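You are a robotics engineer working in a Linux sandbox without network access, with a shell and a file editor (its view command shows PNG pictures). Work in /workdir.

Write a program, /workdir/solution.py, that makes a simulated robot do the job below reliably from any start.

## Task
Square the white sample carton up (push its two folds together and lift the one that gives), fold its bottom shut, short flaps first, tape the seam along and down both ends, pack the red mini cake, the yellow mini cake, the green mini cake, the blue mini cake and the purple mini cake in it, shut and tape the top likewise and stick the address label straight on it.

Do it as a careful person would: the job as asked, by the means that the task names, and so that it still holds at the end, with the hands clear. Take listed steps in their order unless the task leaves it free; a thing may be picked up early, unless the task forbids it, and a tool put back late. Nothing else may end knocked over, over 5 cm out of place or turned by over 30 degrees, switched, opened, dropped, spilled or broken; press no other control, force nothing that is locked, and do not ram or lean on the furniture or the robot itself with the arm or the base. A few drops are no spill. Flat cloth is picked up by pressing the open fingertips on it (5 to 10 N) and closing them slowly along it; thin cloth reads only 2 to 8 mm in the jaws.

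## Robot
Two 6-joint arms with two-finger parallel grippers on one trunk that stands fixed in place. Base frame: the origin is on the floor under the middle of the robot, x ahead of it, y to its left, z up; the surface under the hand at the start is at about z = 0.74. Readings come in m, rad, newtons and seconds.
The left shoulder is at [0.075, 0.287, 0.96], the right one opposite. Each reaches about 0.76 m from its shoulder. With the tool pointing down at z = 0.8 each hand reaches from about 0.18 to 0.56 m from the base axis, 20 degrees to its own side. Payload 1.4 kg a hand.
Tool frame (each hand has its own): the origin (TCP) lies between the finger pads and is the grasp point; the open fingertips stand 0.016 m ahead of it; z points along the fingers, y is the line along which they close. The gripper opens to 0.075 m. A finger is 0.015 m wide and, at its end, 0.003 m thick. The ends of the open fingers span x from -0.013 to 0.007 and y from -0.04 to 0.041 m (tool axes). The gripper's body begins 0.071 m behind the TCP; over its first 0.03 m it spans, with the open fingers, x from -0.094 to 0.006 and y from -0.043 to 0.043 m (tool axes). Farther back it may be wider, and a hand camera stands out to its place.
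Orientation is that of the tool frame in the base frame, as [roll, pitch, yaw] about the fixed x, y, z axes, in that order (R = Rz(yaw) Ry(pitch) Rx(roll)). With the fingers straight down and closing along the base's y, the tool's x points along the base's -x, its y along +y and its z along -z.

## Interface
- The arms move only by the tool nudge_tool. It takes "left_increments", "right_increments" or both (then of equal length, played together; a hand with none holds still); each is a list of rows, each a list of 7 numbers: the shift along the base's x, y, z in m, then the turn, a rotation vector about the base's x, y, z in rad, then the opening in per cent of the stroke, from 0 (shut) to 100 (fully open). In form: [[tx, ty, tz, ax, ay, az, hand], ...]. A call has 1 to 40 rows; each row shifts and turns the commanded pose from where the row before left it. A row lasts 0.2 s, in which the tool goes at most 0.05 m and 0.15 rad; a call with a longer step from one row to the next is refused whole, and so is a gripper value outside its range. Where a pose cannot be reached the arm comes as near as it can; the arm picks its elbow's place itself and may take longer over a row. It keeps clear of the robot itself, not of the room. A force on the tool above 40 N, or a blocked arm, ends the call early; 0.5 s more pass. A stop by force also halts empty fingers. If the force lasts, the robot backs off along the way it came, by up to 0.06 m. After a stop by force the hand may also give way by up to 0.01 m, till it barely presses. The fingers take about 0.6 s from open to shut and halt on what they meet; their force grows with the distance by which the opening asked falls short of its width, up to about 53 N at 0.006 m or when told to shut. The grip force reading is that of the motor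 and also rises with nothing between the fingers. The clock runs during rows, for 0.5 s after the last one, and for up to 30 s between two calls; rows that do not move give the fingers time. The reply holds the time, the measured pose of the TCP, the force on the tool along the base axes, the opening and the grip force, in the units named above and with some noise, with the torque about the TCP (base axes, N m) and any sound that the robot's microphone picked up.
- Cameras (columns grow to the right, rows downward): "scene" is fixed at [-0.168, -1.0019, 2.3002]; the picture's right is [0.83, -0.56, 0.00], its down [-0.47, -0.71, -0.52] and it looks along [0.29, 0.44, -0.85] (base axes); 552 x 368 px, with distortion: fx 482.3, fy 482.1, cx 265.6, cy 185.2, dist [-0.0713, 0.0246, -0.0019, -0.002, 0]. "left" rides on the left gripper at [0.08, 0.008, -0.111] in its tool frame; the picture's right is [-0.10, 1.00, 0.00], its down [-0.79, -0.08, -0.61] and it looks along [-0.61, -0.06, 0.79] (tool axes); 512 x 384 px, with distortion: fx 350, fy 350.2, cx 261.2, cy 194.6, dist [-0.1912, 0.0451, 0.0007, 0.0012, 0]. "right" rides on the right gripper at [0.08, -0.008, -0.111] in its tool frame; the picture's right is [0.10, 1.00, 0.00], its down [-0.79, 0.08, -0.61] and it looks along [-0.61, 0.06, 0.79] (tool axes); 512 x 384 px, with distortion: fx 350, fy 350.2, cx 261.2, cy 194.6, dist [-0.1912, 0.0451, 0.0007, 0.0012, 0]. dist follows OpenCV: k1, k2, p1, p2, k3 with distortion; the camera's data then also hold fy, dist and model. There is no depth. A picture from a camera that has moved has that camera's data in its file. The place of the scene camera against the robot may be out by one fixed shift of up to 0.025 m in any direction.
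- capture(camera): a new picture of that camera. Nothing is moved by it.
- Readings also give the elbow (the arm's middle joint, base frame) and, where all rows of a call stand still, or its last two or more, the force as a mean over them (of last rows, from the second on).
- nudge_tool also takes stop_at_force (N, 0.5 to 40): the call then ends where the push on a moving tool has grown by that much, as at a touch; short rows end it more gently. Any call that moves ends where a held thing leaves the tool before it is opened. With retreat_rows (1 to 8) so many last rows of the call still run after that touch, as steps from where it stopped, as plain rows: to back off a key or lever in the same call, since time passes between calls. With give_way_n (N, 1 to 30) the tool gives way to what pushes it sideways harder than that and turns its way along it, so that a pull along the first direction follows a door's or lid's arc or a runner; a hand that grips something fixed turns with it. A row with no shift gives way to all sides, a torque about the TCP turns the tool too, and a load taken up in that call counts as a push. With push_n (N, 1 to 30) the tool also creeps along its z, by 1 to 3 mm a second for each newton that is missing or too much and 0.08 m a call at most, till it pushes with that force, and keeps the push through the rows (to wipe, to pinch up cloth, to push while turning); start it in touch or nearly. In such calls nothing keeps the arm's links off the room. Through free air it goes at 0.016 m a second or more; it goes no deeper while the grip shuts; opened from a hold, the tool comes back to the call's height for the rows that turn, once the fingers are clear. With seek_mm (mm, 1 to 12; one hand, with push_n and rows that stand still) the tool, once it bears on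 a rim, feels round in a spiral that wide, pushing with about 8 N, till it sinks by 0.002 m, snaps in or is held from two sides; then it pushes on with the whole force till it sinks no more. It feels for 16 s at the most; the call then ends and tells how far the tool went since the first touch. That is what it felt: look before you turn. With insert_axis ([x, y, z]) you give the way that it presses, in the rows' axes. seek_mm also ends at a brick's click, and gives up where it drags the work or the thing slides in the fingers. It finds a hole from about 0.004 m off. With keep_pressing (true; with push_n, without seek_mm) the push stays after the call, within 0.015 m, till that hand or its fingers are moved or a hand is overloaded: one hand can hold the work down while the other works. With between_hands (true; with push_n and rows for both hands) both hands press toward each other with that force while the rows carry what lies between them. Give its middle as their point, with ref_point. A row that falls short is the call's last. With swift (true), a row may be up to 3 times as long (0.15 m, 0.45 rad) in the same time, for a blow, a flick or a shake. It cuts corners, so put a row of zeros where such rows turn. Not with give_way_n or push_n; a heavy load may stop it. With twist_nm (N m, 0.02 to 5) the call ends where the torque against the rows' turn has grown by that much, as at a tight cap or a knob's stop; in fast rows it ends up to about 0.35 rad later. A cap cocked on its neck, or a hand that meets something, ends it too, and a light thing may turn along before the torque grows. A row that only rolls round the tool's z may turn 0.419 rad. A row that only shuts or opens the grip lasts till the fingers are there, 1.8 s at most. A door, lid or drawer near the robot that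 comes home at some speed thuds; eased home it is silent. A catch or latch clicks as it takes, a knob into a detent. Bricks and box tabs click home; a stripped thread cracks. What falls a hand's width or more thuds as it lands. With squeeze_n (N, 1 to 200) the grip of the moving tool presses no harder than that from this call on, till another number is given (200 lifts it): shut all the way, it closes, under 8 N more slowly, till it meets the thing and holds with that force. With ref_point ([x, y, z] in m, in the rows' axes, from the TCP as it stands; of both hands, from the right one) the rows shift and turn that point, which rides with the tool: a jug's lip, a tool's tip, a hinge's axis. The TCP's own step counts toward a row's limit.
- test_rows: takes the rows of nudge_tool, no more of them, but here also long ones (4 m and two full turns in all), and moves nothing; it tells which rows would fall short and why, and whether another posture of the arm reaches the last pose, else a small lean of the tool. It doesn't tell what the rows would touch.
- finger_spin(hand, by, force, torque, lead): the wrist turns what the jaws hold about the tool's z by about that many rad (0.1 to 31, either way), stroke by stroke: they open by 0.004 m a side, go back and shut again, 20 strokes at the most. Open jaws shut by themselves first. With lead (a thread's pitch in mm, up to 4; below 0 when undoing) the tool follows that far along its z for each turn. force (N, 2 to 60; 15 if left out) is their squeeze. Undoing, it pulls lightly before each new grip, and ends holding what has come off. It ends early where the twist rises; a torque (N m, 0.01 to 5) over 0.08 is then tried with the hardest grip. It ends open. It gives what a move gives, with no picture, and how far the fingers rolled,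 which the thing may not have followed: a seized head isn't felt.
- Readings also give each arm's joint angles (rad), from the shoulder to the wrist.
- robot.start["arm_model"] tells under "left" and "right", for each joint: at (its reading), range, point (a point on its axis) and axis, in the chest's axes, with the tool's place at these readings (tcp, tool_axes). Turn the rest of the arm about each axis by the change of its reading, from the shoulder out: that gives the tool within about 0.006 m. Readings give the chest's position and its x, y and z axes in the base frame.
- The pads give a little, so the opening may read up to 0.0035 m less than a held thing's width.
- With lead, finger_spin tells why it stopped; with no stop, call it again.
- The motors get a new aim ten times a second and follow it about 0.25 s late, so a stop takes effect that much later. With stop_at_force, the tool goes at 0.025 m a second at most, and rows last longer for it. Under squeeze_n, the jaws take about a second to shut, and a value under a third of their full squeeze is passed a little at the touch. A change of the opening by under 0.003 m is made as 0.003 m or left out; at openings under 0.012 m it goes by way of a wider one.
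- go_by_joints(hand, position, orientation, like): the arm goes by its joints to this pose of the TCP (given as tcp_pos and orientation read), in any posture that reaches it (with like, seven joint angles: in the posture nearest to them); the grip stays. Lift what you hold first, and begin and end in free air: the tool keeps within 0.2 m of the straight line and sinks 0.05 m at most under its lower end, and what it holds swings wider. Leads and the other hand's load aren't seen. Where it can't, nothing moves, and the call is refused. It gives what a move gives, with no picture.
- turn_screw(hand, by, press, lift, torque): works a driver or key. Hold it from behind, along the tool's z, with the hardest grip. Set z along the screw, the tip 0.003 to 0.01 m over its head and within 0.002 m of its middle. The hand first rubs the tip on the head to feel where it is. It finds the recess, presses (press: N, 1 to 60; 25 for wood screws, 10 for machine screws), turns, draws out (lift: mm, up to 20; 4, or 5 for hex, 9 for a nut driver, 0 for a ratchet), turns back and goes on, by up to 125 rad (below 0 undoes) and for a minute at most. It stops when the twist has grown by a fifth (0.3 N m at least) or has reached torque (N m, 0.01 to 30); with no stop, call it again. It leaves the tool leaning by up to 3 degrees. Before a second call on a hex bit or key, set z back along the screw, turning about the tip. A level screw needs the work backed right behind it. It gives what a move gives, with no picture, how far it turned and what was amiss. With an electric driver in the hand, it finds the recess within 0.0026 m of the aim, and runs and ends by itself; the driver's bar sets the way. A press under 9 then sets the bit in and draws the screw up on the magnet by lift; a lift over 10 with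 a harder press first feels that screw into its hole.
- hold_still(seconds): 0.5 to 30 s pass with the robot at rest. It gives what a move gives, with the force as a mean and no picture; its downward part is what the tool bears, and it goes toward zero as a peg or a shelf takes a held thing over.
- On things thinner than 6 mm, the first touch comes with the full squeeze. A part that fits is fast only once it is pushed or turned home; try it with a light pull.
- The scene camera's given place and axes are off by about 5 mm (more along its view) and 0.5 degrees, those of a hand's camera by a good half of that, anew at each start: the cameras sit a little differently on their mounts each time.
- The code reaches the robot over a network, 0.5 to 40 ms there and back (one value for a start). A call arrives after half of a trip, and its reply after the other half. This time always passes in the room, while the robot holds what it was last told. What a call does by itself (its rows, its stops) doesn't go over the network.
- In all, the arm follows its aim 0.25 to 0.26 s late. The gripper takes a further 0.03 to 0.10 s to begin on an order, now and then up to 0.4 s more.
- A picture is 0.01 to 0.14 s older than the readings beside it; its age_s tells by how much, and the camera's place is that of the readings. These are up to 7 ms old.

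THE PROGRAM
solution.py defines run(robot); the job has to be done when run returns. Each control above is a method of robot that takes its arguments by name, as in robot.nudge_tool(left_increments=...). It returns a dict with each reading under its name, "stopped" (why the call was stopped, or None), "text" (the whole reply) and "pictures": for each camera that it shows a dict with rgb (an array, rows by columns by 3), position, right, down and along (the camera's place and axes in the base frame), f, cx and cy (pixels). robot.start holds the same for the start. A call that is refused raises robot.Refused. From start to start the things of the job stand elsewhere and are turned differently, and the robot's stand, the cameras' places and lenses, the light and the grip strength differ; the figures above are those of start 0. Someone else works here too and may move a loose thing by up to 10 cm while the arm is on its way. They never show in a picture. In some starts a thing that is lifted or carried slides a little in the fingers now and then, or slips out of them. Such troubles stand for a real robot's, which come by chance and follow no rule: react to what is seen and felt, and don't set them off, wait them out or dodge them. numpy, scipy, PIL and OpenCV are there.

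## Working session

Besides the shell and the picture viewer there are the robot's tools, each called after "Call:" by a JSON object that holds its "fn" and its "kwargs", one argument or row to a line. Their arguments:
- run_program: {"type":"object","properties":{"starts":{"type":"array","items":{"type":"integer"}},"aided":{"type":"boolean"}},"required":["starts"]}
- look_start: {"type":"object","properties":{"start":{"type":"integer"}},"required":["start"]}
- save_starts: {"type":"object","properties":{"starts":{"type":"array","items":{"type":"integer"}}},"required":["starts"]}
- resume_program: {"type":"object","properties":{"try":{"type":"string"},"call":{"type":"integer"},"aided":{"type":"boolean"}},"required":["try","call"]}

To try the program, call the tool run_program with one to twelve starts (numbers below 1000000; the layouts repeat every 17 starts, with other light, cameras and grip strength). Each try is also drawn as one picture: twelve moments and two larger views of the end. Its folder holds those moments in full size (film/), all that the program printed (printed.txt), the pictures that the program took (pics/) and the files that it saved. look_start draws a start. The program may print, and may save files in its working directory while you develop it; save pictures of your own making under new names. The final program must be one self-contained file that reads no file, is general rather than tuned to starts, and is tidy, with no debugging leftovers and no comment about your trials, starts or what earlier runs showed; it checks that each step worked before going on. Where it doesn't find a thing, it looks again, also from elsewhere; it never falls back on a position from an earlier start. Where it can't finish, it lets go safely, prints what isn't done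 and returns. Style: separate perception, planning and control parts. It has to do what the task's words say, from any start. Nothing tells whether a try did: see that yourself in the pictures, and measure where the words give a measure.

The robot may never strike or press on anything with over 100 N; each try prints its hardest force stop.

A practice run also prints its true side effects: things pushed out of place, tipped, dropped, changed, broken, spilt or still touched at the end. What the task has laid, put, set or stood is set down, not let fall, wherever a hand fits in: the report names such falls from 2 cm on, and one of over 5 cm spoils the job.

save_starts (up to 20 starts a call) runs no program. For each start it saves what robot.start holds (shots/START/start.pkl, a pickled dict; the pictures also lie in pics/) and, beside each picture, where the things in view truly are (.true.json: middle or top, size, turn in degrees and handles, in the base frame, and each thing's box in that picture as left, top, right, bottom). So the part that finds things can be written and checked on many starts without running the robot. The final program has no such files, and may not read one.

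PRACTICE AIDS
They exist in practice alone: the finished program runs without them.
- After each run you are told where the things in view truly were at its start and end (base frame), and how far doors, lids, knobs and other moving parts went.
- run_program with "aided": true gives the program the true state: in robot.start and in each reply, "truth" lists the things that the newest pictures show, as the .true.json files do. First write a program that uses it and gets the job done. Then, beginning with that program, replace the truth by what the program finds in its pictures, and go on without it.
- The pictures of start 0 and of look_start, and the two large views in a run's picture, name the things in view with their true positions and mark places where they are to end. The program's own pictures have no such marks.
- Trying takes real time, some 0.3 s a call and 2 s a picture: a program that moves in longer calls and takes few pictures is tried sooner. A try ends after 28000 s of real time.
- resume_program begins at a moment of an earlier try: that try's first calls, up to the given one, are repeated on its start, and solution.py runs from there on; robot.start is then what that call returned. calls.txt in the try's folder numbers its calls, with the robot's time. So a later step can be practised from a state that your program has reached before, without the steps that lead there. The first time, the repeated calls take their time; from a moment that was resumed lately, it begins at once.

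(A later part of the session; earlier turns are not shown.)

```bash
cd /workdir/dev && cat plans.py
```

```text
from mover import *


# =====================================================================================
# Planning: the motions of each step
# =====================================================================================
STEEP = ATTITUDES[ATTITUDES[:, 2, 2] < -0.75]
FLAP_ENTRY, PINCH_OPENING, OFF_FLAP = 0.052, 0.035, pose((0, 0, 0.046))
STANDING = ("feeder", "bench", "board", "trunk")
WORKING_YAW, TAPING_YAW = -85 * DEG, -55 * DEG


def plan_view(arms, hand, target, direction, distance=0.42):
    """A pose from which the hand's camera looks at the target, as nearly as can be along the direction."""
    sight = unit(vec(-0.47, -0.046 * SIDE[hand], 0.88))
    options = []
    for reach in (distance, distance - 0.07):
        poses = poses_at([target], ATTITUDES, vec(0.08, 0, -0.111) + reach * sight)[0]
        options.append(poses[ATTITUDES @ sight @ unit(direction) > 0.6])
    poses = np.concatenate(options)
    merits = arms.merits(hand, poses, STROKE, alone=False, ends=0) - 0.1
    other, radii = arms.spheres(OTHER[hand], arms.aimed(OTHER[hand]))
    eyes = poses[:, :3, 3] + poses[:, :3, :3] @ vec(0.08, 0, -0.111)
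    line = eyes[:, None] + np.linspace(0.1, 0.7, 7)[:, None] * (target - eyes)[:, None]
    hidden = np.clip(0.05 - gaps_between((line, np.zeros(7)), (other, radii)), 0, 0.1)
    swing = np.abs(arms.model[hand].rough_joints(poses) - arms.posture(hand)).max(1)
    liking = 0.4 * poses[:, :3, :3] @ sight @ unit(direction) - 0.025 * swing - 2 * hidden + 0.3 * np.linalg.norm(eyes - target, axis=1)
    return best(poses, merits, "look", 0.2, np.where(merits > 0, liking, -9))


def plan_drag(arms, carton, goal, spots):
    """Closed fingertips on spots of the carton's upper side, and their paths as they take it to the goal."""
    cartons = [carton.moved_to(between(carton.T, goal, part)) for part in np.linspace(0, 1, 4)]
    poses = {hand: poses_at([c.at(*spot) for c in cartons], STEEP) for hand, spot in spots.items()}
    merits = {hand: [np.minimum(arms.merits(hand, row, 0, ("carton", "table"), c.blocks(), ends=4), -0.62 - STEEP[:, 2, 2])
                     for row, c in zip(poses[hand], cartons)] for hand in spots}
    if len(spots) == 2:
        return smoothest_pair(arms, poses, merits, 0)
    path, merit = smoothest(poses["right"], merits["right"])
    return {"right": path}, merit


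def clearance(arms, points, names):
    """The least distance between points and the named things."""
    return min(block.distance(points).min() for name in names for block in arms.things[name].blocks())


def fold_tool(hand, flat, along_wall, height):
    """A closed fingertip on the middle line of the flat carton, measured from the middle of its lower long wall."""
    place, yaw = footing(flat)
    u, tilt = heading(yaw), {"left": 32, "right": 25}[hand] * DEG
    return placed(frame(SIDE[hand] * u * np.sin(tilt) - EZ * np.cos(tilt), x=cross(u, EZ)), TIP, tf(on_table(place, yaw), (along_wall, 0, height)))


def on_arc(flat, angle):
    """The right hand on the carton's right fold when the short walls stand at this angle (degrees)."""
    return fold_tool("right", flat, LENGTH / 2 + 0.169 * np.cos(angle * DEG), 0.002 + 0.169 * np.sin(angle * DEG))


def squaring_poses(flat):
    return {"left": np.array([fold_tool("left", flat, *spot) for spot in ((-0.137, 0.004), (-0.12, 0.004), (-0.16, 0.05), (-0.22, 0.12))]),
            "right": np.array([fold_tool("right", flat, 0.31, 0.007)] + [on_arc(flat, angle) for angle in (20, 60, 100, 138)])}


def squaring_sweep(flat):
    return np.concatenate([lying_carton(*footing(flat), shear * DEG).points() for shear in (88, 0, -48)])


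def standing_site(arms, yaw):
    """The pose on the table at which the standing carton is best worked on."""
    sites = [on_table((x, y), yaw) for x in np.arange(0.42, 0.49, 0.01) for y in np.arange(-0.28, -0.215, 0.01)]
    merits = []
    for site in sites:
        points = Carton(site @ pose(TOP * EZ)).points()
        merits.append(10 * min(clearance(arms, points, STANDING), arms.things["bench"].inside(points).min() + 0.035))
    return best(sites, merits, "stand the carton", 0.25, [-norm(site[:2, 3] - (0.44, -0.23)) for site in sites])


def plan_squaring_site(arms, flat):
    """The flat carton at the nearest place where it can be squared and then stood up."""
    here, movable = footing(flat), [name for name in arms.things if name not in (*STANDING, "table")]
    sites = [here] + [(vec(x, y), yaw * DEG) for x in np.arange(0.35, 0.5, 0.02) for y in np.arange(-0.25, -0.16, 0.02) for yaw in (-100, -90, -80)]
    sites.sort(key=lambda site: norm(site[0] - here[0]) + 0.2 * abs(site[1] - here[1]))
    stand, found = standing_site(arms, WORKING_YAW), (-9, flat)
    with arms.ignoring(movable):
        for place, yaw in sites:
            there = lying_carton(place, yaw, FLAT)
            merit = 10 * min(clearance(arms, squaring_sweep(there), STANDING), arms.things["bench"].inside(np.r_[place, 0]) - 0.08)
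            for hand, poses in squaring_poses(there).items():
                if merit > found[0]:
                    merit = min(merit, arms.merits(hand, poses, 0, ("table",)).min())
            if merit > found[0]:
                merit = min(merit, plan_stand_up(arms, lying_carton(place, yaw, 0), stand, HEIGHT / 2 + FLAP)[2] + 0.05)
            if merit > found[0]:
                found = (merit, there)
            if merit > (0.06 if place is here[0] else 0.13):
                break
    require(found[0], "square the carton")
    return flat if separation(found[1], flat) < 0.012 else found[1]


def plan_stand_up(arms, carton, site, foot):
    """The right hand's path as it holds the upper flap and rolls the lying carton onto its far end, which is `foot`
    from the middle. Returns the pose that meets the flap, the path, its merit and the carton at the end."""
    corner, apex = vec(0, -(WIDTH + CARD) / 2, -foot), np.arctan2(foot + 0.05, 0.175)
    first, yaw, last = azimuth(carton.T[:3, 0]), azimuth(site[:3, 0]), tf(site, (0, corner[1], 0))
    start = tf(pose((*carton.T[:2, 3], TABLE_Z - corner[1]), lying(first)), corner)
    tips = np.r_[np.linspace(0, apex, 5), np.linspace(apex, PI / 2, 5)[1:]]
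    cartons = [carton.moved_to(placed(lying(first + (yaw - first) * part) @ rx(-tip), corner, start + (last - start) * part))
               for tip, part in zip(tips, np.minimum(1, tips / apex))]
    slopes = np.arange(0, 125, 5) * DEG
    grips = np.array([pose((0, side, 0.065), frame(vec(0, np.sin(slant * DEG), -np.cos(slant * DEG)), y=flip * EX))
                      for side in (-0.04, 0, 0.04) for slant in range(-45, 46, 15) for flip in (1, -1)])
    merits = np.full((len(tips), len(grips), len(slopes)), -1.0)
    for row, c, tip in zip(merits, cartons, tips):
        lead = np.interp(tip, [0, apex, PI / 2], [0, 18 * DEG, -25 * DEG])
        fit = (slopes - tip > lead - 1e-6) & (slopes - tip < (31 if tip == 0 else 46) * DEG)
        flaps = np.array([c.flap(FAR_FLAP, tip - slope) for slope in slopes[fit]])
        row[:, fit] = arms.merits("right", flaps[None] @ grips[:, None], 0.02, ("carton",), c.blocks((FAR_FLAP,)), ends=6)
    meets = np.array([[pose((carton.flap(FAR_FLAP) @ grip)[:3, 3], (cartons[0].flap(FAR_FLAP, -slope) @ grip)[:3, :3]) for slope in slopes[:7]]
                      for grip in grips])
    for back in (0, FLAP_ENTRY):
        merits[0, :, :7] = np.minimum(merits[0, :, :7], arms.merits("right", drawn_back(meets, back), 0.05, ("carton",)) - 0.05)
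    leaving = drawn_back(np.array([cartons[-1].flap(FAR_FLAP, PI / 2 - slope) for slope in slopes])[None] @ grips[:, None], 0.045)
    merits[-1] = np.minimum(merits[-1], arms.merits("right", leaving, 0.05, ("carton",)) + 0.05)
    k, chosen, merit = roomiest(merits, 6)
    return meets[k, chosen[0]], [c.flap(FAR_FLAP, tip - slopes[j]) @ grips[k] for c, tip, j in zip(cartons, tips, chosen)], merit, cartons[-1]


def plan_lay_down(arms, carton):
    """The right fingertip presses beside the far top edge of the upside-down carton, tips it beyond its balance and lets it down
    by sliding up its face. Returns the path, its merit and the lying carton."""
    foot, spot = vec(0, (WIDTH + CARD) / 2, -HEIGHT / 2 - FLAP), vec(0, 0.066, TOP)
    cartons = [carton.moved_to(carton.T @ placed(rx(-tip * DEG), foot, foot)) for tip in (0, 12, 24, 35, 46, 56, 64, 90)]
    points = [c.at(*spot) for c in cartons[:5]]
    poses = poses_at(points + [points[-1] + rise * EZ for rise in (0.03, 0.06, 0.11)], ATTITUDES)
    merits = [np.minimum(arms.merits("right", row, 0, ("carton",), c.blocks(), ends=6), -ATTITUDES[:, :, 2] @ c.T[:3, 2] - upright)
              for row, c, upright in zip(poses, cartons, (0.65, 0.6, 0.5, 0.3, 0.1, -1, -1, -1))]
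    return (*smoothest(poses, merits), cartons[-1].other_end())


def plan_turning_site(arms, carton):
    """The upside-down carton at the nearest place where it can be laid down and then stood on its bottom."""
    others = [name for name in arms.things if name not in ("carton", "table")]
    sites = [carton] + [carton.moved_to(pose((x, y, carton.T[2, 3]), rz(yaw * DEG)))
                        for x in np.arange(0.33, 0.47, 0.025) for y in np.arange(-0.33, -0.2, 0.03) for yaw in (-70, -82, -94)]
    sites.sort(key=lambda site: separation(site, carton))
    stand, found = standing_site(arms, WORKING_YAW), (-9, carton)
    for site in sites:
        sweep = np.concatenate([site.points(), site.points() + 0.19 * site.T[:3, 1]])
        merit = 10 * min(clearance(arms, sweep, others), arms.things["bench"].inside(sweep).min() + 0.035)
        if merit > found[0]:
            _, laying, lying_down = plan_lay_down(arms, site)
            merit = min(merit, laying)
        if merit > found[0]:
            merit = min(merit, plan_stand_up(arms, lying_down, stand, TOP)[2])
        if merit > found[0]:
            found = (merit, site)
        if merit > (0.05 if site is carton else 0.15):
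            break
    require(found[0], "turn the carton over")
    return carton if separation(found[1], carton) < 0.015 else found[1]


def flap_grips(key, leans=(0,)):
    """Pinches of a flap's free edge in the flap's frame, by (manner, slant along the edge)."""
    half = (WIDTH, LENGTH)[key[1]] / 2 - 0.025
    return np.array([[placed(ry(lean * DEG) @ frame(vec(0, np.sin(slant), -np.cos(slant)), y=flip * EX), TIP, (0, side, 0.06))
                      for slant in np.arange(-80, 81, 10) * DEG] for side in np.linspace(-half, half, 7) for flip in (1, -1) for lean in leans])


def pinch_merits(arms, hand, key, grips, cartons, loose):
    """Merits of pinches for holding a flap in all these states of the carton, and for coming and going in the loose ones."""
    return np.min([arms.merits(hand, c.flap(key) @ grips, 0.004, ("carton",), c.blocks((key,))) for c in cartons] +
                  [arms.merits(hand, c.flap(key) @ shift @ grips, PINCH_OPENING, ("carton",), c.blocks((key,)), ends=0)
                   for c in loose for shift in (np.eye(4), OFF_FLAP)] +
                  [arms.merits(hand, loose[0].flap(key) @ grips, 0.004, ("carton",), loose[0].blocks(), ends=12)], 0)


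def plan_spread(arms, carton, site, angle):
    """Both hands' paths as they hold the long flaps, slide the carton to the site and bend the flaps outward,
    their merit, and the carton as they leave it."""
    there = Carton(raised(site, carton.T[2, 3] - TABLE_Z), carton.flaps)
    cartons = [carton, there] + [there.folded({key: part * angle for key in LONG_FLAPS}) for part in (0.5, 1)]
    poses, merits = {}, {}
    for hand, key in zip(SIDE, (FAR_FLAP, NEAR_FLAP)):
        grips = flap_grips(key, (0, 10)).reshape(-1, 4, 4)
        flaps = [carton.flap(key) @ OFF_FLAP] + [c.flap(key) for c in cartons] + [cartons[2].flap(key) @ OFF_FLAP]
        poses[hand], merits[hand] = np.array(flaps)[:, None] @ grips, pinch_merits(arms, hand, key, grips, cartons, cartons[::2])
    return (*best_pair(arms, poses, merits, PINCH_OPENING), cartons[2])


def plan_slide(arms, carton, site):
    """A hand, its path as it holds a long flap and slides the carton to the site, and the carton there."""
    there, options = carton.moved_to(raised(site, carton.T[2, 3] - TABLE_Z)), []
    for hand, key in itertools.product(SIDE, LONG_FLAPS):
        grips = flap_grips(key).reshape(-1, 4, 4)
        merits = pinch_merits(arms, hand, key, grips, [carton, there], [carton, there])
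        k = np.argmax(np.minimum(merits, 0.12) + 0.01 * merits - 0.2 * np.abs(grips[:, 1, 3]))
        flaps = (carton.flap(key) @ OFF_FLAP, carton.flap(key), there.flap(key), there.flap(key) @ OFF_FLAP)
        options.append(((hand, [T @ grips[k] for T in flaps], there), merits[k]))
    return best(*zip(*options), "slide the carton")


def plan_fold(arms, hand, carton, key, last, beside=None):
    """One hand folds a flap to the last angle (degrees): it pinches it and rolls it most of the way, then opens and presses on
    with the outer fingertip. Returns the poses of the pinch, the steps of the roll and those of the fingertip."""
    def at(angle):
        return carton.folded({key: angle * DEG})

    grips, (rolled, force) = flap_grips(key), (62, 5.5) if key in LONG_FLAPS else (55, 3.5)
    pinched = [at(angle) for angle in (carton.flaps[key] / DEG, carton.flaps[key] / DEG / 2 + 12, 24, 45, rolled)]
    stages = [(rolled + 7, 12, 0.02), (rolled + 13, 38, 0.034), (rolled / 2 + 54, 70, 0.04), (last, 95, 0.04)]
    merits, steps = [pinch_merits(arms, hand, key, grips, pinched, pinched[:1])], []
    for angle, lag, opening in stages:
        tips = TIP + grips[..., 0, 1, None] * opening / 2 * EY
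        poses = np.array([[at(angle).flap(key) @ placed(ry(lag * DEG) @ grip[:3, :3], tip, tf(grip, TIP) + CARD / 2 * EX)
                           for grip, tip in zip(*row)] for row in zip(grips, tips)])
        merits.append(arms.merits(hand, poses, opening, ("carton",), at(angle).blocks((key,) * (lag < 60)), ends=4))
        steps.append((poses, tips, opening))
    if beside is not None:
        merits[-1] = kept_apart(arms, hand, poses, merits[-1], opening, beside)
    k, slants, merit = roomiest(np.array(merits), 2)
    require(merit, "fold a flap")
    return ([T @ grips[k, slants[0]] for T in (carton.flap(key) @ OFF_FLAP, carton.flap(key))],
            [Step(c.flap(key) @ grips[k, slants[0]], (1 - force) * EZ) for c in pinched[1:]],
            [Step(poses[k, j], -force * EZ, tips[k, j], opening) for (poses, tips, opening), j in zip(steps, slants[1:])])


def plan_trapping(arms, carton):
    """The folds of the left short flap by the right hand, which stays on it, and of the far flap over it by the left hand."""
    far = plan_fold(arms, "left", carton.folded({LEFT_FLAP: PI / 2}), FAR_FLAP, 90)
    centres, radii = arms.spheres("left", far[0] + [step.T for step in far[1][:3]], PINCH_OPENING)
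    edge = carried(carton.flap(FAR_FLAP, 48 * DEG), balls((0, -0.12, 0.08), (0, 0.12, 0.08), 0.012, 13))
    beside = np.concatenate([centres, np.tile(edge[:, :3], (len(centres), 1, 1))], 1), np.r_[radii, edge[:, 3]]
    return plan_fold(arms, "right", carton, LEFT_FLAP, 100, beside), far


def plan_crease(arms, hand, carton, key):
    """Open fingers astride a wall: the inner one presses the folded flap down, then they close on both. Returns the steps."""
    grips, merits, steps = flap_grips(key), [], []
    for angle, gap, force in ((45, 0.02, 0), (75, 0.012, 2), (95, 0.01, 3.5), (115, 0.008, 3.5), (132, 0.002, 4), (143, 0, 3), (152, 0, 2)):
        inner = ry(-angle * DEG) @ vec(CARD / 2, 0, 0.058)
        opening = CARD / 2 + gap - inner[0]
        poses = carton.hinge(*key) @ pose(inner + vec(opening / 2, 0, -0.06)) @ grips
        merits.append(np.minimum(arms.merits(hand, poses, opening, ("carton",), carton.folded({key: PI}).blocks((key,), (key,)), ends=4),
                                 -0.55 - grips[..., 2, 2]))
        steps.append((poses, force, opening))
    k, (j,), merit = roomiest(np.min(merits, 0)[None])
    require(merit, "crease a flap")
    return [Step(poses[k, j], -force * EZ, opening=opening) for poses, force, opening in steps]


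def plan_press(arms, hand, carton, spots, opening=0.0, beside=None, what="press on the carton", alone=True):
    """Fingertips that press on the shut carton at one of the spots; open ones stand astride the seam."""
    u, v, up = carton.T[:3, :3].T
    attitudes = ATTITUDES[ATTITUDES[:, 2, 2] < -0.55]
    if opening:
        attitudes = np.array([frame(u * np.sin(lean) - up * np.cos(lean), y=flip * v) for lean in np.arange(-30, 60, 5) * DEG for flip in (1, -1)])
    poses = poses_at([carton.at(x, y, TOP + 0.002) for x, y in spots], attitudes).reshape(-1, 4, 4)
    top = [Block(carton.T, (-END, END), (-WIDTH / 2, WIDTH / 2), (-TOP, TOP))]
    merits = np.minimum(*(arms.merits(hand, T, opening, ("carton",), top, alone, ends=4) for T in (poses, pose(0.05 * EZ) @ poses)))
    if beside is not None:
        merits = kept_apart(arms, hand, poses, merits, opening, beside)
    return best(poses, merits, what, 0.25, -0.03 * poses[:, 2, 2])


def gun_grip(slant, along_handle, flip):
    return pose((along_handle, 0.033, -0.007), frame(vec(np.sin(slant * DEG), 0, -np.cos(slant * DEG)), x=flip * EX))


TAPING_GRIP = gun_grip(12, -0.188, 1)
CARRYING_GRIPS = np.array([TAPING_GRIP] + [gun_grip(slant, along_handle, -1) for slant, along_handle in ((10, -0.215), (25, -0.2), (40, -0.195))])


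def gun_merits(arms, gun, grips):
    poses = gun.T @ grips
    return np.minimum(*(arms.merits("right", T, 0.045, ("gun", "table"), gun.blocks()[:2]) for T in (poses, pose(0.06 * EZ) @ poses)))


def gun_upright(carton, x, z, raised):
    """The gun with its roller at (x, z) on the seam's plane, rolling toward -x, the handle raised so many degrees from that way."""
    ahead = -unit(carton.T[:3, 0] * vec(1, 1, 0))
    return pose(carton.at(x, 0, z), frame(cross(EZ, ahead), x=-np.cos(raised * DEG) * ahead - np.sin(raised * DEG) * EZ))


def cake_grips(tilts, yaws):
    """Poses of the tool in a cake's frame: the fingers close level, and the tool tilts about that line."""
    return np.array([pose((0, 0, 0.029), rz(yaw * DEG) @ ry(tilt * DEG) @ FINGERS_DOWN) for tilt in tilts for yaw in yaws])


CAKE_OPENING, CAKE_TILTS, CAKE_YAWS = 0.075, (-50, -40, -30, -20, -10, 0, 10, 20), range(0, 360, 15)


def cake_merits(arms, hand, name, T):
    """Merits by (tilt, yaw) of the grips on a cake that stands at T."""
    poses = T @ cake_grips(CAKE_TILTS, CAKE_YAWS)
    table = np.minimum(*(arms.merits(hand, P, CAKE_OPENING, (name,), ends=0) * 1.5 for P in (pose(0.008 * EZ) @ poses, pose(0.06 * EZ) @ poses)))
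    return table.reshape(len(CAKE_TILTS), -1)


def plan_packing(arms, name, carton, spot):
    """For each tilt of the grip, the right hand's roomiest way to lower a cake into the carton and slide it along the floor to its spot.
    Returns paths of the tool and their merits."""
    first, last, y = spot
    leans = np.array([pose((0, 0, 0.02 + 0.022 * np.sin(lean * DEG)), expm(heading(way) * lean * DEG)) @ pose((0, 0, -0.02))
                      for lean, count in ((0, 1), (8, 6), (15, 8)) for way in np.arange(count) * 2 * PI / count])
    held = leans[None] @ cake_grips(CAKE_TILTS, CAKE_YAWS)[:, None]
    paths = np.array([carton.T @ pose(vec(*place) + FLOOR * EZ) @ held for place in (
        (0.7 * first, 0, 0.12), (first, y, 0.052), (first, y, 0.006), (last, y, 0.004), (last, y, 0.04))])
    walls = carton.blocks([key for key in carton.flaps if key[0] == -1])
    merits = np.min([arms.merits("right", poses, 0.066, ("carton", name), walls, ends=0) for poses in paths], 0)
    merits = (np.minimum(merits, 0.25) + leans[:, 2, 2] - 1).reshape(len(CAKE_TILTS), -1)
    return paths.reshape(len(paths), len(merits), -1, 4, 4).swapaxes(0, 1)[np.arange(len(merits)), :, merits.argmax(1)], merits.max(1)


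LABEL_GRIPS = np.array([pose((0.001 - Feeder.LABEL[0] / 2, 0, 0), frame(rz(skew * DEG) @ ry(pitch * DEG) @ EX, y=flip * EZ))
                        for skew in (0, -15, 15, -30, 30) for pitch in (20, 30) for flip in (1, -1)])


def label_on(carton, back=0.0, height=0.0, pitch=0.0):
    """The frame of the label as it is brought onto the middle of the carton's top, held at its left end."""
    half = Feeder.LABEL[0] / 2
    return carton.T @ pose((-half - 0.015 - back, 0, TOP + height), ry(pitch * DEG)) @ pose((half, 0, 0))


def plan_gun_move(arms, gun, places, liking, taping=False):
    """A grip on the gun and one of the places (guns) to put it; for taping, one where the taping grip fits."""
    others = [name for name in arms.things if name not in ("gun", "table")]
    first, found = gun_merits(arms, gun, CARRYING_GRIPS), (-9, None, None)
    for k in np.argsort(-np.asarray(liking)):
        place = places[k]
        merit = 10 * min(clearance(arms, place.points(), others), arms.things["bench"].inside(tf(place.T, Gun.CENTRE)) - 0.07)
        if merit > found[0]:
            merits = gun_merits(arms, place, CARRYING_GRIPS)
            both = np.minimum(first, merits)
            merit = min(merit, both.max(), merits[0] if taping else 9)
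            if merit > found[0]:
                found = (merit, CARRYING_GRIPS[both.argmax()], place)
        if found[0] > 0.08:
            break
    require(found[0], "move the tape gun")
    return found[1:]


def gun_places(yaws):
    return [Gun.lying_at((x, y), yaw * DEG) for x in np.arange(0.36, 0.53, 0.02) for y in np.arange(-0.72, -0.55, 0.02) for yaw in yaws]


WALL_RUN, TOP_RUN = END + Gun.ROLLER, TOP + Gun.ROLLER
TAPE_PATH = [
    # roller x, z; least and most raise of the handle; force along x, z
    (WALL_RUN + 0.035, TOP - 0.047, 115, 135, 0, 0),
    (WALL_RUN + 0.012, TOP - 0.047, 115, 135, 0, 0),
    (WALL_RUN + 0.004, TOP - 0.047, 115, 135, 0, 0),
    (WALL_RUN, TOP - 0.047, 115, 135, -6, 0),
    (WALL_RUN, TOP - 0.03, 115, 135, -6, 1),
    (WALL_RUN, TOP - 0.014, 110, 130, -6, 1),
    (WALL_RUN, TOP - 0.012, 110, 130, -0.7, 1),
    (WALL_RUN, TOP_RUN + 0.001, 105, 120, 0, 1),
    (END - 0.001, TOP_RUN + 0.003, 95, 110, -0.5, 0),
    (END - 0.007, TOP_RUN, 90, 105, -0.5, -8),
    (END - 0.05, TOP_RUN, 80, 100, -1, -10),
    (0.03, TOP_RUN, 80, 100, -1, -11),
    (-0.02, TOP_RUN, 70, 95, -1, -11),
    (-0.065, TOP_RUN, 60, 90, -1, -11),
    (-0.095, TOP_RUN, 50, 75, -1, -9),
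    (-END + 0.01, TOP_RUN, 45, 60, -0.5, -8),
    (-END + 0.006, TOP_RUN, 35, 50, -0.5, -1),
    (-WALL_RUN - 0.006, TOP_RUN, 30, 40, -1, 0),
    (-WALL_RUN - 0.006, TOP - 0.004, 25, 35, -0.5, -0.5),
    (-WALL_RUN - 0.003, TOP - 0.013, 25, 35, 0, -0.7),
    (-WALL_RUN, TOP - 0.014, 25, 35, 6, -0.7),
    (-WALL_RUN, TOP - 0.03, 25, 30, 6, -0.7),
    (-WALL_RUN, TOP - 0.04, 25, 30, 6, -0.7),
    (-WALL_RUN, TOP - 0.047, 25, 30, 6, -0.7)]
HAND_OVER = 11


def plan_taping(arms, carton, grip):
    """The raise of the gun's handle (degrees) at each point of the tape's path, and the least merit."""
    raises = np.arange(25, 140, 5)
    merits = []
    for x, z, least, most, _, _ in TAPE_PATH:
        row = arms.merits("right", [gun_upright(carton, x, z, raised) @ grip for raised in raises], 0.022, ("carton", "gun"), ends=0)
        merits.append([np.where((raises >= least) & (raises <= most), np.minimum(row, 0.25) - 0.0005 * np.abs(raises - (least + most) / 2), -1)])
    _, chosen, merit = roomiest(np.array(merits), 6)
    return raises[chosen], merit
```

```bash
cd /workdir/dev && cat things.py finders.py
```

```text
from planning import *


# =====================================================================================
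# The things of the job
# =====================================================================================
LENGTH, WIDTH, HEIGHT, FLAP, CARD = 0.2435, 0.1735, 0.101, 0.086, 0.0035
SHORT_HEIGHT = HEIGHT - 2 * CARD
END, TOP, FLOOR = (LENGTH + CARD) / 2, (HEIGHT + CARD) / 2, (CARD - SHORT_HEIGHT) / 2
LEFT_FLAP, RIGHT_FLAP, NEAR_FLAP, FAR_FLAP = (1, 0, -1), (1, 0, 1), (1, 1, -1), (1, 1, 1)
LONG_FLAPS, SHORT_FLAPS = (NEAR_FLAP, FAR_FLAP), (LEFT_FLAP, RIGHT_FLAP)
FLAT = 88 * DEG


class Thing:
    """Something on the table. Its blocks keep the arms away; its solids say how it looks."""
    MIDDLE, SIZE = vec(0, 0, 0), 0.1

    def __init__(self, T):
        self.T = T

    @property
    def middle(self):
        return tf(self.T, self.MIDDLE)

    def at(self, x, y, z):
        return tf(self.T, (x, y, z))

    def moved_to(self, T):
        twin = copy.copy(self)
        twin.T = T
        return twin


class Carton(Thing):
    """The carton's frame lies in its middle, x along the seam and z through the end that is being worked on.
    Flaps are named (end, axis, side); their angles count inward from the wall. Shear is what it lacks of being square."""
    SIZE = 0.25

    def __init__(self, T, flaps=None, shear=0.0):
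        super().__init__(T)
        self.shear = shear
        self.flaps = dict(flaps or {(end, axis, side): 0.0 for end in (1, -1) for axis in (0, 1) for side in (1, -1)})

    def folded(self, flaps):
        return Carton(self.T, {**self.flaps, **flaps}, self.shear)

    def sheared(self, shear):
        """The carton with another shear; a lying one keeps the wall under it in place."""
        return lying_carton(*footing(self), shear, self.flaps) if self.lies else Carton(self.T, self.flaps, shear)

    @property
    def lies(self):
        return abs(self.T[2, 2]) < 0.5

    @property
    def shut(self):
        return min(self.flaps[key] for key in LONG_FLAPS) > 82 * DEG

    def other_end(self):
        """The same carton with its frame turned to the other end."""
        flaps = {(-end, axis, -side if axis else side): angle for (end, axis, side), angle in self.flaps.items()}
        return Carton(self.T @ pose(R=rx(PI)), flaps, -self.shear)

    def hinge(self, end, axis, side):
        """Frame on a flap's crease: x outward, z along the wall toward the flap."""
        skew = rz(-self.shear)
        if axis:
            middle, outward = skew[:, 1] * WIDTH / 2 * side + end * HEIGHT / 2 * EZ, side * EY
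        else:
            middle, outward = EX * LENGTH / 2 * side + end * SHORT_HEIGHT / 2 * EZ, side * skew[:, 0]
        return self.T @ pose(middle, frame(end * EZ, x=outward))

    def flap(self, key, angle=None):
        """The crease's frame, turned inward with its flap."""
        return self.hinge(*key) @ pose(R=ry(-(self.flaps[key] if angle is None else angle)))

    def blocks(self, without=(), without_walls=(), trim=0.0):
        blocks = []
        for key in self.flaps:
            half, height = (WIDTH, LENGTH)[key[1]] / 2 - trim, (SHORT_HEIGHT, HEIGHT)[key[1]]
            if key[0] == 1 and key not in without_walls:
                blocks.append(Block(self.hinge(*key), (-CARD / 2, CARD / 2), (-half, half), (-height, 0), "white"))
            if key not in without:
                blocks.append(Block(self.flap(key), (-CARD / 2, CARD / 2), (2 * trim - half, half - 2 * trim), (trim, FLAP), "white"))
        return blocks

    def solids(self):
        return self.blocks(trim=0.002)

    def points(self):
        """Points on the outlines of the walls and flaps."""
        outline = np.array([(0, y, z) for y in np.linspace(-1, 1, 7) for z in (-1, 0, 1)])
        return np.concatenate([tf(block.T, outline * block.half) for block in self.blocks()])


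def on_table(place, yaw=0.0, height=0.0):
    return pose((place[0], place[1], TABLE_Z + height), rz(yaw))


def lying(yaw):
    """Axes of a carton that lies on a long wall with its working end toward the robot."""
    return rz(yaw) @ rx(PI / 2)


def lying_carton(place, yaw, shear, flaps=None):
    """A carton on its long wall, the middle of that wall at the place."""
    middle = vec(np.sin(shear) * WIDTH / 2, CARD / 2 + max(0.003, np.cos(shear) * WIDTH / 2), 0)
    return Carton(pose((place[0], place[1], TABLE_Z), lying(yaw)) @ pose(middle), flaps, shear)


def footing(carton):
    """Place and yaw of the wall on which a carton lies."""
    return carton.at(-np.sin(carton.shear) * WIDTH / 2, 0, 0)[:2], azimuth(carton.T[:3, 0])


class Gun(Thing):
    """The tape gun's frame lies in its roller, x from the handle to the roller, y toward the roll and z along the roller."""
    MASS, CENTRE, MIDDLE = 0.42, vec(-0.125, 0.045, 0), vec(-0.1415, 0.0505, 0)
    ROLLER, HALF_WIDTH, SIZE = 0.012, 0.029, 0.16
    BALLS = np.vstack([balls((0, 0, -0.015), (0, 0, 0.015), 0.015, 2), balls((-0.03, 0.012, 0), (-0.055, 0.015, 0), 0.027, 2),
                       [np.r_[vec(-0.1045, 0.059, 0) + 0.031 * heading(a), 0.029] for a in np.arange(8) * PI / 4],
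                       balls((-0.15, 0.005, -0.011), (-0.15, 0.09, -0.011), 0.018, 3), balls((-0.17, 0.032, 0), (-0.283, 0.032, 0), 0.017, 5)])

    @classmethod
    def lying_at(cls, place, yaw):
        return cls(on_table(place, yaw, cls.HALF_WIDTH) @ pose(-cls.MIDDLE))

    def points(self):
        return tf(self.T, [(x, y, z) for z in (-0.025, 0.025) for x, y in (
            (0.012, 0), (-0.02, 0.04), (-0.06, -0.005), (-0.06, 0.09), (-0.1045, 0.113), (-0.15, 0.095), (-0.15, 0), (-0.22, 0.032), (-0.295, 0.032))])

    def blocks(self):
        return [Block(self.T, (-0.158, -0.05), (0.0, 0.113), (-0.029, 0.029)), Block(self.T, (-0.06, 0.012), (-0.012, 0.04), (-0.029, 0.029)),
                Block(self.T, (-0.295, -0.15), (0.021, 0.043), (-0.029, 0.017))]

    def solids(self):
        axle = self.T @ pose((-0.1045, 0.059, 0))
        return [Block(self.T, (-0.293, -0.166), (0.023, 0.043), (-0.016, 0.016), "red"),
                Drum(axle, 0.036, (0.02, 0.0235), "red"), Drum(axle, 0.054, (-0.025, 0.023), "brown")]


class Cake(Thing):
    """A mini cake; its frame lies in the middle of its base."""
    RADIUS, HEIGHT, MIDDLE, SIZE = 0.0275, 0.04, vec(0, 0, 0.02), 0.06
    BALLS = np.array([np.r_[0.009 * heading(a)[:2], 0.02, 0.02] for a in np.arange(4) * PI / 2])

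    def __init__(self, T, colour):
        super().__init__(T)
        self.colour = colour

    def blocks(self):
        return [Drum(self.T, self.RADIUS, (0, self.HEIGHT))]

    def solids(self):
        return [Drum(self.T, 0.0255, (0.026, 0.037), self.colour), Drum(self.T, 0.008, (0.03, 0.0372), self.colour),
                Drum(self.T, 0.0272, (0.009, 0.027), "white")]


class Feeder(Thing):
    """The label feeder; its frame lies in the middle of the label, x from the free end inward."""
    LABEL, HEIGHT, MIDDLE = vec(0.114, 0.076), 0.075, vec(0.02, 0, -0.02)

    def blocks(self):
        return [Block(self.T, (-0.033, 0.087), (-0.06, 0.06), (-self.HEIGHT, 0)), self.solids()[1]]

    def solids(self):
        return [Block(self.T, (-0.026, 0.081), (-0.058, 0.058), (-self.HEIGHT, -0.001), "black"),
                Block(self.T, (-0.057, 0.057), (-0.038, 0.038), (-0.0005, 0), "white")]


class Bench(Thing):
    """The table top; its frame lies on the near edge, x inward."""

    def inside(self, points):
        """How far points lie behind the near edge."""
        return tf(inv(self.T), points)[..., 0]

    def blocks(self):
        return [Block(self.T, (0.68, 1), (-1, 1), (0, 0.2))]


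class Board(Thing):
    """The board with the instructions; its frame lies in the middle of its foot, x away from the robot."""

    def blocks(self):
        return [Block(self.T @ pose(R=ry(12 * DEG)), (0, 0.2), (-0.23, 0.23), (-0.1, 0.33))]


def carried(T, spheres):
    return np.c_[tf(T, spheres[:, :3]), spheres[:, 3]]


def separation(a, b):
    """How far apart two places of a thing are, with turns counted in."""
    return norm(a.middle - b.middle) + 0.1 * norm(difference(a.T, b.T)[3:])
from things import *


# =====================================================================================
# Perception: finding the things
# =====================================================================================
COLOURS = ("red", "yellow", "green", "blue", "purple")
HUES = {"red": (0, 14, 0.5), "brown": (30, 9, 0.56), "yellow": (47, 9, 0.56), "green": (100, 32, 0.3),
        "blue": (225, 18, 0.52), "purple": (302, 26, 0.33), "wood": (35, 14, 0.18)}
WOOD = vec(0.96, 0.85, 0.72)


class Palette:
    """What white looks like to a hand's camera, and which of its pixels the open gripper covers."""

    def __init__(self, views):
        grid = plane_grid(on_table((0, 0)), (0.3, 0.7), (-0.8, 0.4), 0.01)
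        rgb = np.concatenate([view.sample(view.rgb, view.project(grid)).reshape(-1, 3) for view in views]) + 1.0
        r, g, b = np.log(rgb).T
        self.white = np.median(rgb[(rgb[:, 0] > 100) & (np.abs(r - b - 0.32) < 0.17) & (2 * g > r + b)], 0) / WOOD
        value = np.sort([(view.rgb / self.white).max(2) for view in views], 0)
        dark = cv2.morphologyEx(((value[-2] < 0.5) & (value[-4] < 0.4)).astype(np.uint8), cv2.MORPH_CLOSE, np.ones((15, 15)))
        self.gripper = cv2.dilate(dark, np.ones((9, 9))) > 0


class Evidence:
    """What the pixels of a view say about colours and edges. Dark pixels on the spheres (of the other arm) say nothing."""

    def __init__(self, view, palette, spheres=None, on_wood=None):
        self.view, self.maps = view, {}
        self.rgb = cv2.GaussianBlur((view.rgb / palette.white).astype(np.float32), (0, 0), 0.7)
        height, width = self.rgb.shape[:2]
        pixels = np.mgrid[1.5:height:4, 1.5:width:4][::-1].transpose(1, 2, 0)
        rays = view.rays(pixels.reshape(-1, 2))
        rays /= np.linalg.norm(rays, axis=1)[:, None]

        def as_image(values):
            return cv2.resize(values.reshape(pixels.shape[:2]).astype(np.float32), (width, height))

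        hidden = palette.gripper
        if spheres is not None:
            centres, radii = spheres[0][0] - view.eye, spheres[1] + 0.008
            behind = (rays @ centres.T > np.sqrt(np.maximum((centres ** 2).sum(1) - radii ** 2, 0))).any(1)
            hidden = hidden | (cv2.dilate(as_image(behind) * (self.rgb.max(2) < 0.5), np.ones((9, 9))) > 0)
        self.known = np.pad(~hidden[3:-3, 3:-3], 3).astype(np.float32)
        ground = view.eye + rays * ((TABLE_Z - view.eye[2]) / np.minimum(rays[:, 2:], -1e-6))
        self.on_wood = 1.0 if on_wood is None else as_image(on_wood(ground))

    def colour(self, name):
        """An image that is 1 where the view speaks for this colour and -1 where it speaks against it."""
        if name not in self.maps:
            hue, saturation, value = cv2.split(cv2.cvtColor(self.rgb, cv2.COLOR_RGB2HSV))
            if name == "white":
                pale = saturation < 0.18
                verdict = np.where(pale, 0.15 + 0.85 * self.on_wood, np.minimum(self.colour("brown"), 0)) * (value > 0.28)
            elif name == "black":
                verdict = np.where((value < 0.45) & (saturation * value < 0.15), 1, -1)
            else:
                middle, spread, least = HUES[name]
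                verdict = np.where((np.abs(wrap(hue - middle, 360)) < spread) & (saturation > least) & (saturation * value > 0.07), 1, -1)
            self.maps[name] = (verdict * self.known).astype(np.float32)
        return self.maps[name]

    def shades(self, blur):
        """Brightness, warmth and greenness, blurred."""
        if blur not in self.maps:
            mixture = np.array([[0.3, 0.4, 0.3], [1.5, 0, -1.5], [-0.75, 1.5, -0.75]], np.float32)
            self.maps[blur] = cv2.GaussianBlur(cv2.transform(np.log(self.rgb + 0.08), mixture), (0, 0), blur)
        return self.maps[blur]

    def colour_at(self, name, points):
        """The verdicts on a colour at points given by (row, column, xyz)."""
        return self.view.sample(self.colour(name), self.view.project(points))

    def edges_at(self, pieces, blur):
        """How clearly pieces of edge, given by (row, column, end, xyz), show; below 0 where they do not."""
        ends = self.view.project(pieces).astype(np.float32)
        first, along = ends[:, :, 0], ends[:, :, 1] - ends[:, :, 0]
        across = along[..., ::-1] * np.float32([1, -1]) * (blur / (np.linalg.norm(along, axis=-1, keepdims=True) + 1e-6))
        spots = [first + part * along for part in (0.15, 0.5, 0.85)]
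        steps = np.array([self.view.sample(self.shades(blur), uv + across) - self.view.sample(self.shades(blur), uv - across) for uv in spots])
        contrast = np.maximum(np.linalg.norm(steps.mean(0), axis=-1) - 0.7 * np.sqrt(steps.var(0).sum(-1)), 0)
        return (contrast / (contrast + 0.12) - 0.2) * self.view.sample(self.known, spots[0]) * self.view.sample(self.known, spots[2])


class Outline:
    """Spots on the faces and pieces of the edges of a thing that can be seen from an eye."""
    EDGE_WIDTH = 0.04

    def __init__(self, thing, eye, solids=None, count=26):
        solids = solids or thing.solids()
        step = 2 * thing.SIZE / count
        screen = pose(thing.middle, frame(thing.middle - eye, x=(0.31, 0.53, 0.17)))
        rays = plane_grid(screen, (-thing.SIZE, thing.SIZE), (-thing.SIZE, thing.SIZE), step).reshape(-1, 3) - eye
        pieces = np.concatenate([solid.edges() for solid in solids])
        reach = np.array([solid.hit(eye, np.r_[rays, pieces.mean(1) - eye]) for solid in solids])
        nearest, colours = reach.min(0), np.array([solid.colour for solid in solids])[reach[:, :len(rays)].argmin(0)]
        self.pieces, nearest = pieces[nearest[len(rays):] > 0.998], nearest[:len(rays)]
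        self.spots = {colour: eye + rays[chosen] * nearest[chosen, None] for colour in set(colours)
                      for chosen in [(colours == colour) & np.isfinite(nearest)] if chosen.any()}
        self.area = step ** 2
        ends = (self.pieces - eye) @ screen[:3, :3]
        ends = ends[..., :2] / ends[..., 2:]
        length = np.linalg.norm(ends[:, 1] - ends[:, 0], axis=1) + 1e-9
        along, offset = (ends[:, 1] - ends[:, 0]) / length[:, None], ends.mean(1)[:, None] - ends.mean(1)
        overlap = ((along @ along.T) ** 8 * np.exp(-((offset * along[:, ::-1] * (1, -1)).sum(2) / 0.012) ** 2)
                   * np.maximum(1 - np.abs((offset * along).sum(2)) / length, 0))
        self.edge_areas = self.EDGE_WIDTH * np.minimum(length * norm(thing.middle - eye), 0.04) / np.maximum(overlap.sum(1), 1)

    def agreement(self, evidence, moves, blur=None):
        """For each of the moves, the area (m2) of the thing that the evidence then speaks for; with a blur, edges count too."""
        def after(points):
            return (points.reshape(-1, 3) @ moves[:, :3, :3].transpose(0, 2, 1) + moves[:, None, :3, 3]).reshape(len(moves), *points.shape)

        total = self.area * sum(evidence.colour_at(colour, after(spots)).sum(1) for colour, spots in self.spots.items())
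        if blur and len(self.pieces):
            total = total + evidence.edges_at(after(self.pieces), blur) @ self.edge_areas
        return total


def slides(about, xs, ys, angles):
    """All moves along the table by these shifts and turns."""
    x, y, angle = (values.ravel() for values in np.meshgrid(xs, ys, angles))
    moves = np.tile(np.eye(4), (len(x), 1, 1))
    moves[:, :3, :3] = turns(2, angle)
    moves[:, :3, 3] = about - moves[:, :3, :3] @ about + np.c_[x, y, 0 * x]
    return moves


def around(reach, step):
    return np.arange(-round(reach / step), round(reach / step) + 1) * step


def agreement(thing, evidences, blur, moves=np.eye(4)[None]):
    solids = thing.solids()
    return sum(Outline(thing, evidence.view.eye, solids).agreement(evidence, moves, blur) for evidence in evidences)


def nudged(thing, evidences, step, blur):
    """The thing slid to the nearest place where it agrees best with the pictures."""
    for _ in range(3):
        steps = around(2 * step, step)
        moves = slides(thing.middle, steps, steps, [0] if isinstance(thing, Cake) else steps / (0.6 * thing.SIZE))
        last, thing = thing, thing.moved_to(moves[agreement(thing, evidences, blur, moves).argmax()] @ thing.T)
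        if separation(last, thing) < 1.9 * step:
            break
    return thing


def rough_places(thing, evidences, reach, turn, count, eye=None):
    """The likeliest distinct places of a thing, by colours alone, within a reach and a turn of where it is thought to be."""
    step = 0.008 + 0.04 * thing.SIZE
    moves = slides(thing.middle, around(reach, step), around(reach, step), around(turn, step / (0.6 * thing.SIZE)))
    scores = np.zeros(len(moves))
    for evidence in evidences:
        outline = Outline(thing, evidence.view.eye if eye is None else eye, count=18)
        scores += np.concatenate([outline.agreement(evidence, moves[k:k + 2000]) for k in range(0, len(moves), 2000)])
    marks, places = np.concatenate([moves @ np.r_[thing.middle + 0.5 * thing.SIZE * side * EX, 1] for side in (-1, 1)], 1), []
    for _ in range(count):
        places.append(thing.moved_to(moves[scores.argmax()] @ thing.T))
        scores[np.linalg.norm(marks - marks[scores.argmax()], axis=1) < 3 * step] = -9
    return places


def likeness(thing, evidences):
    """From -1 to 1: how far the pictures speak for the colours of a thing where they show it at all."""
    verdicts = np.concatenate([evidence.colour_at(colour, spots[None])[0] for evidence in evidences
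                               for colour, spots in Outline(thing, evidence.view.eye).spots.items()])
    return np.sign(verdicts).sum() / max(np.count_nonzero(verdicts), 0.6 * len(verdicts) / len(evidences))


def find(thing, evidences, reach, turn, from_above=False):
    """A rigid thing near where it is thought to be, or None."""
    found = rough_places(thing, evidences, reach, turn, 2, thing.middle + EZ if from_above else None)
    for step, blur in ((0.004, 3), (0.001, 1.2)):
        found = [nudged(thing, evidences, step, blur) for thing in found]
    thing = max(found, key=lambda thing: agreement(thing, evidences, 1.2))
    return thing if likeness(thing, evidences) > 0.45 else None


def reshaped(carton, expected, evidences, reach, turn, step, blur):
    """The carton with the shear and the flap angles, within a reach of its own, that agree best with the pictures."""
    def worth(variant):
        surprise = sum(abs(variant.flaps[key] - expected.flaps[key]) for key in variant.flaps) + abs(variant.shear - expected.shear)
        return agreement(variant, evidences, blur) - 0.002 * surprise

    if carton.shut:
        return nudged(carton, evidences, step, blur)
    shears = np.unique(np.minimum(carton.shear + around(reach / 2.5, turn / 1.5), FLAT))
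    carton = max((nudged(carton.sheared(shear), evidences, step, blur) for shear in shears), key=worth)
    for key in () if carton.shear > 60 * DEG else LONG_FLAPS + SHORT_FLAPS:
        angles = np.unique(np.clip(carton.flaps[key] + around(reach, turn), -60 * DEG, (80 if key in LONG_FLAPS else 120) * DEG))
        carton = max((carton.folded({key: angle}) for angle in angles), key=worth)
    return nudged(carton, evidences, step, blur)


def find_carton(expected, evidences):
    found = [nudged(carton, evidences, 0.006, 4) for carton in [expected] + rough_places(expected, evidences, 0.13, 35 * DEG, 2)]
    carton = max(found, key=lambda carton: agreement(carton, evidences, 4))
    for reach, turn, step, blur in ((48, 8, 0.004, 3), (32, 4, 0.002, 2), (4, 2, 0.001, 1.3)):
        carton = reshaped(carton, expected, evidences, reach * DEG, turn * DEG, step, blur)
    return carton


def find_border(evidences, T, reach, turn, half_length, inner, outer):
    """The frame, near T, of a straight border on the table with one colour (name, sign) behind it and another before it."""
    moves = T @ slides(vec(0, 0, 0), around(reach[0], 0.005), around(reach[1], 0.02), around(turn, 0.004 / half_length))
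    band = np.array([(x, y, 0, 1) for x in (0.003, 0.012, 0.03) for y in np.linspace(-half_length, half_length, 14)])
    scores = 0
    for (colour, sign), side in ((inner, 1), (outer, -1)):
        points = ((band * (side, 1, 1, 1)) @ moves.transpose(0, 2, 1))[..., :3]
        scores = scores + sign * np.tanh(sum(evidence.colour_at(colour, points) for evidence in evidences) / 2).sum(1)
    return moves[scores.argmax()]


def showing(evidences, point):
    return [evidence for evidence in evidences if evidence.view.shows(evidence.view.project(point), -30)]


def find_furniture(evidences):
    bench = Bench(find_border(evidences, on_table((0.28, -0.2)), (0.2, 0), 16 * DEG, 0.55, ("wood", 1), ("wood", -1)))
    foot = bench.T @ pose((0.52, 0, 0))
    return dict(bench=bench, board=Board(find_border(evidences, foot, (0.08, 0.22), 12 * DEG, 0.2, ("white", 1), ("wood", 1))))


def find_anywhere(thing, evidences, reach, turn):
    """A rigid thing within a reach of a place on the table, from views of the whole table, or None."""
    places = rough_places(thing, evidences, reach, turn, 3, thing.middle + 2 * EZ)
    found = [(likeness(thing, views), thing) for place in places for views in [showing(evidences, place.middle)] if views
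             for thing in [find(place, views, 0.02, min(turn, 10 * DEG))] if thing]
    return max(found, key=lambda pair: pair[0], default=(0, None))[1]
```

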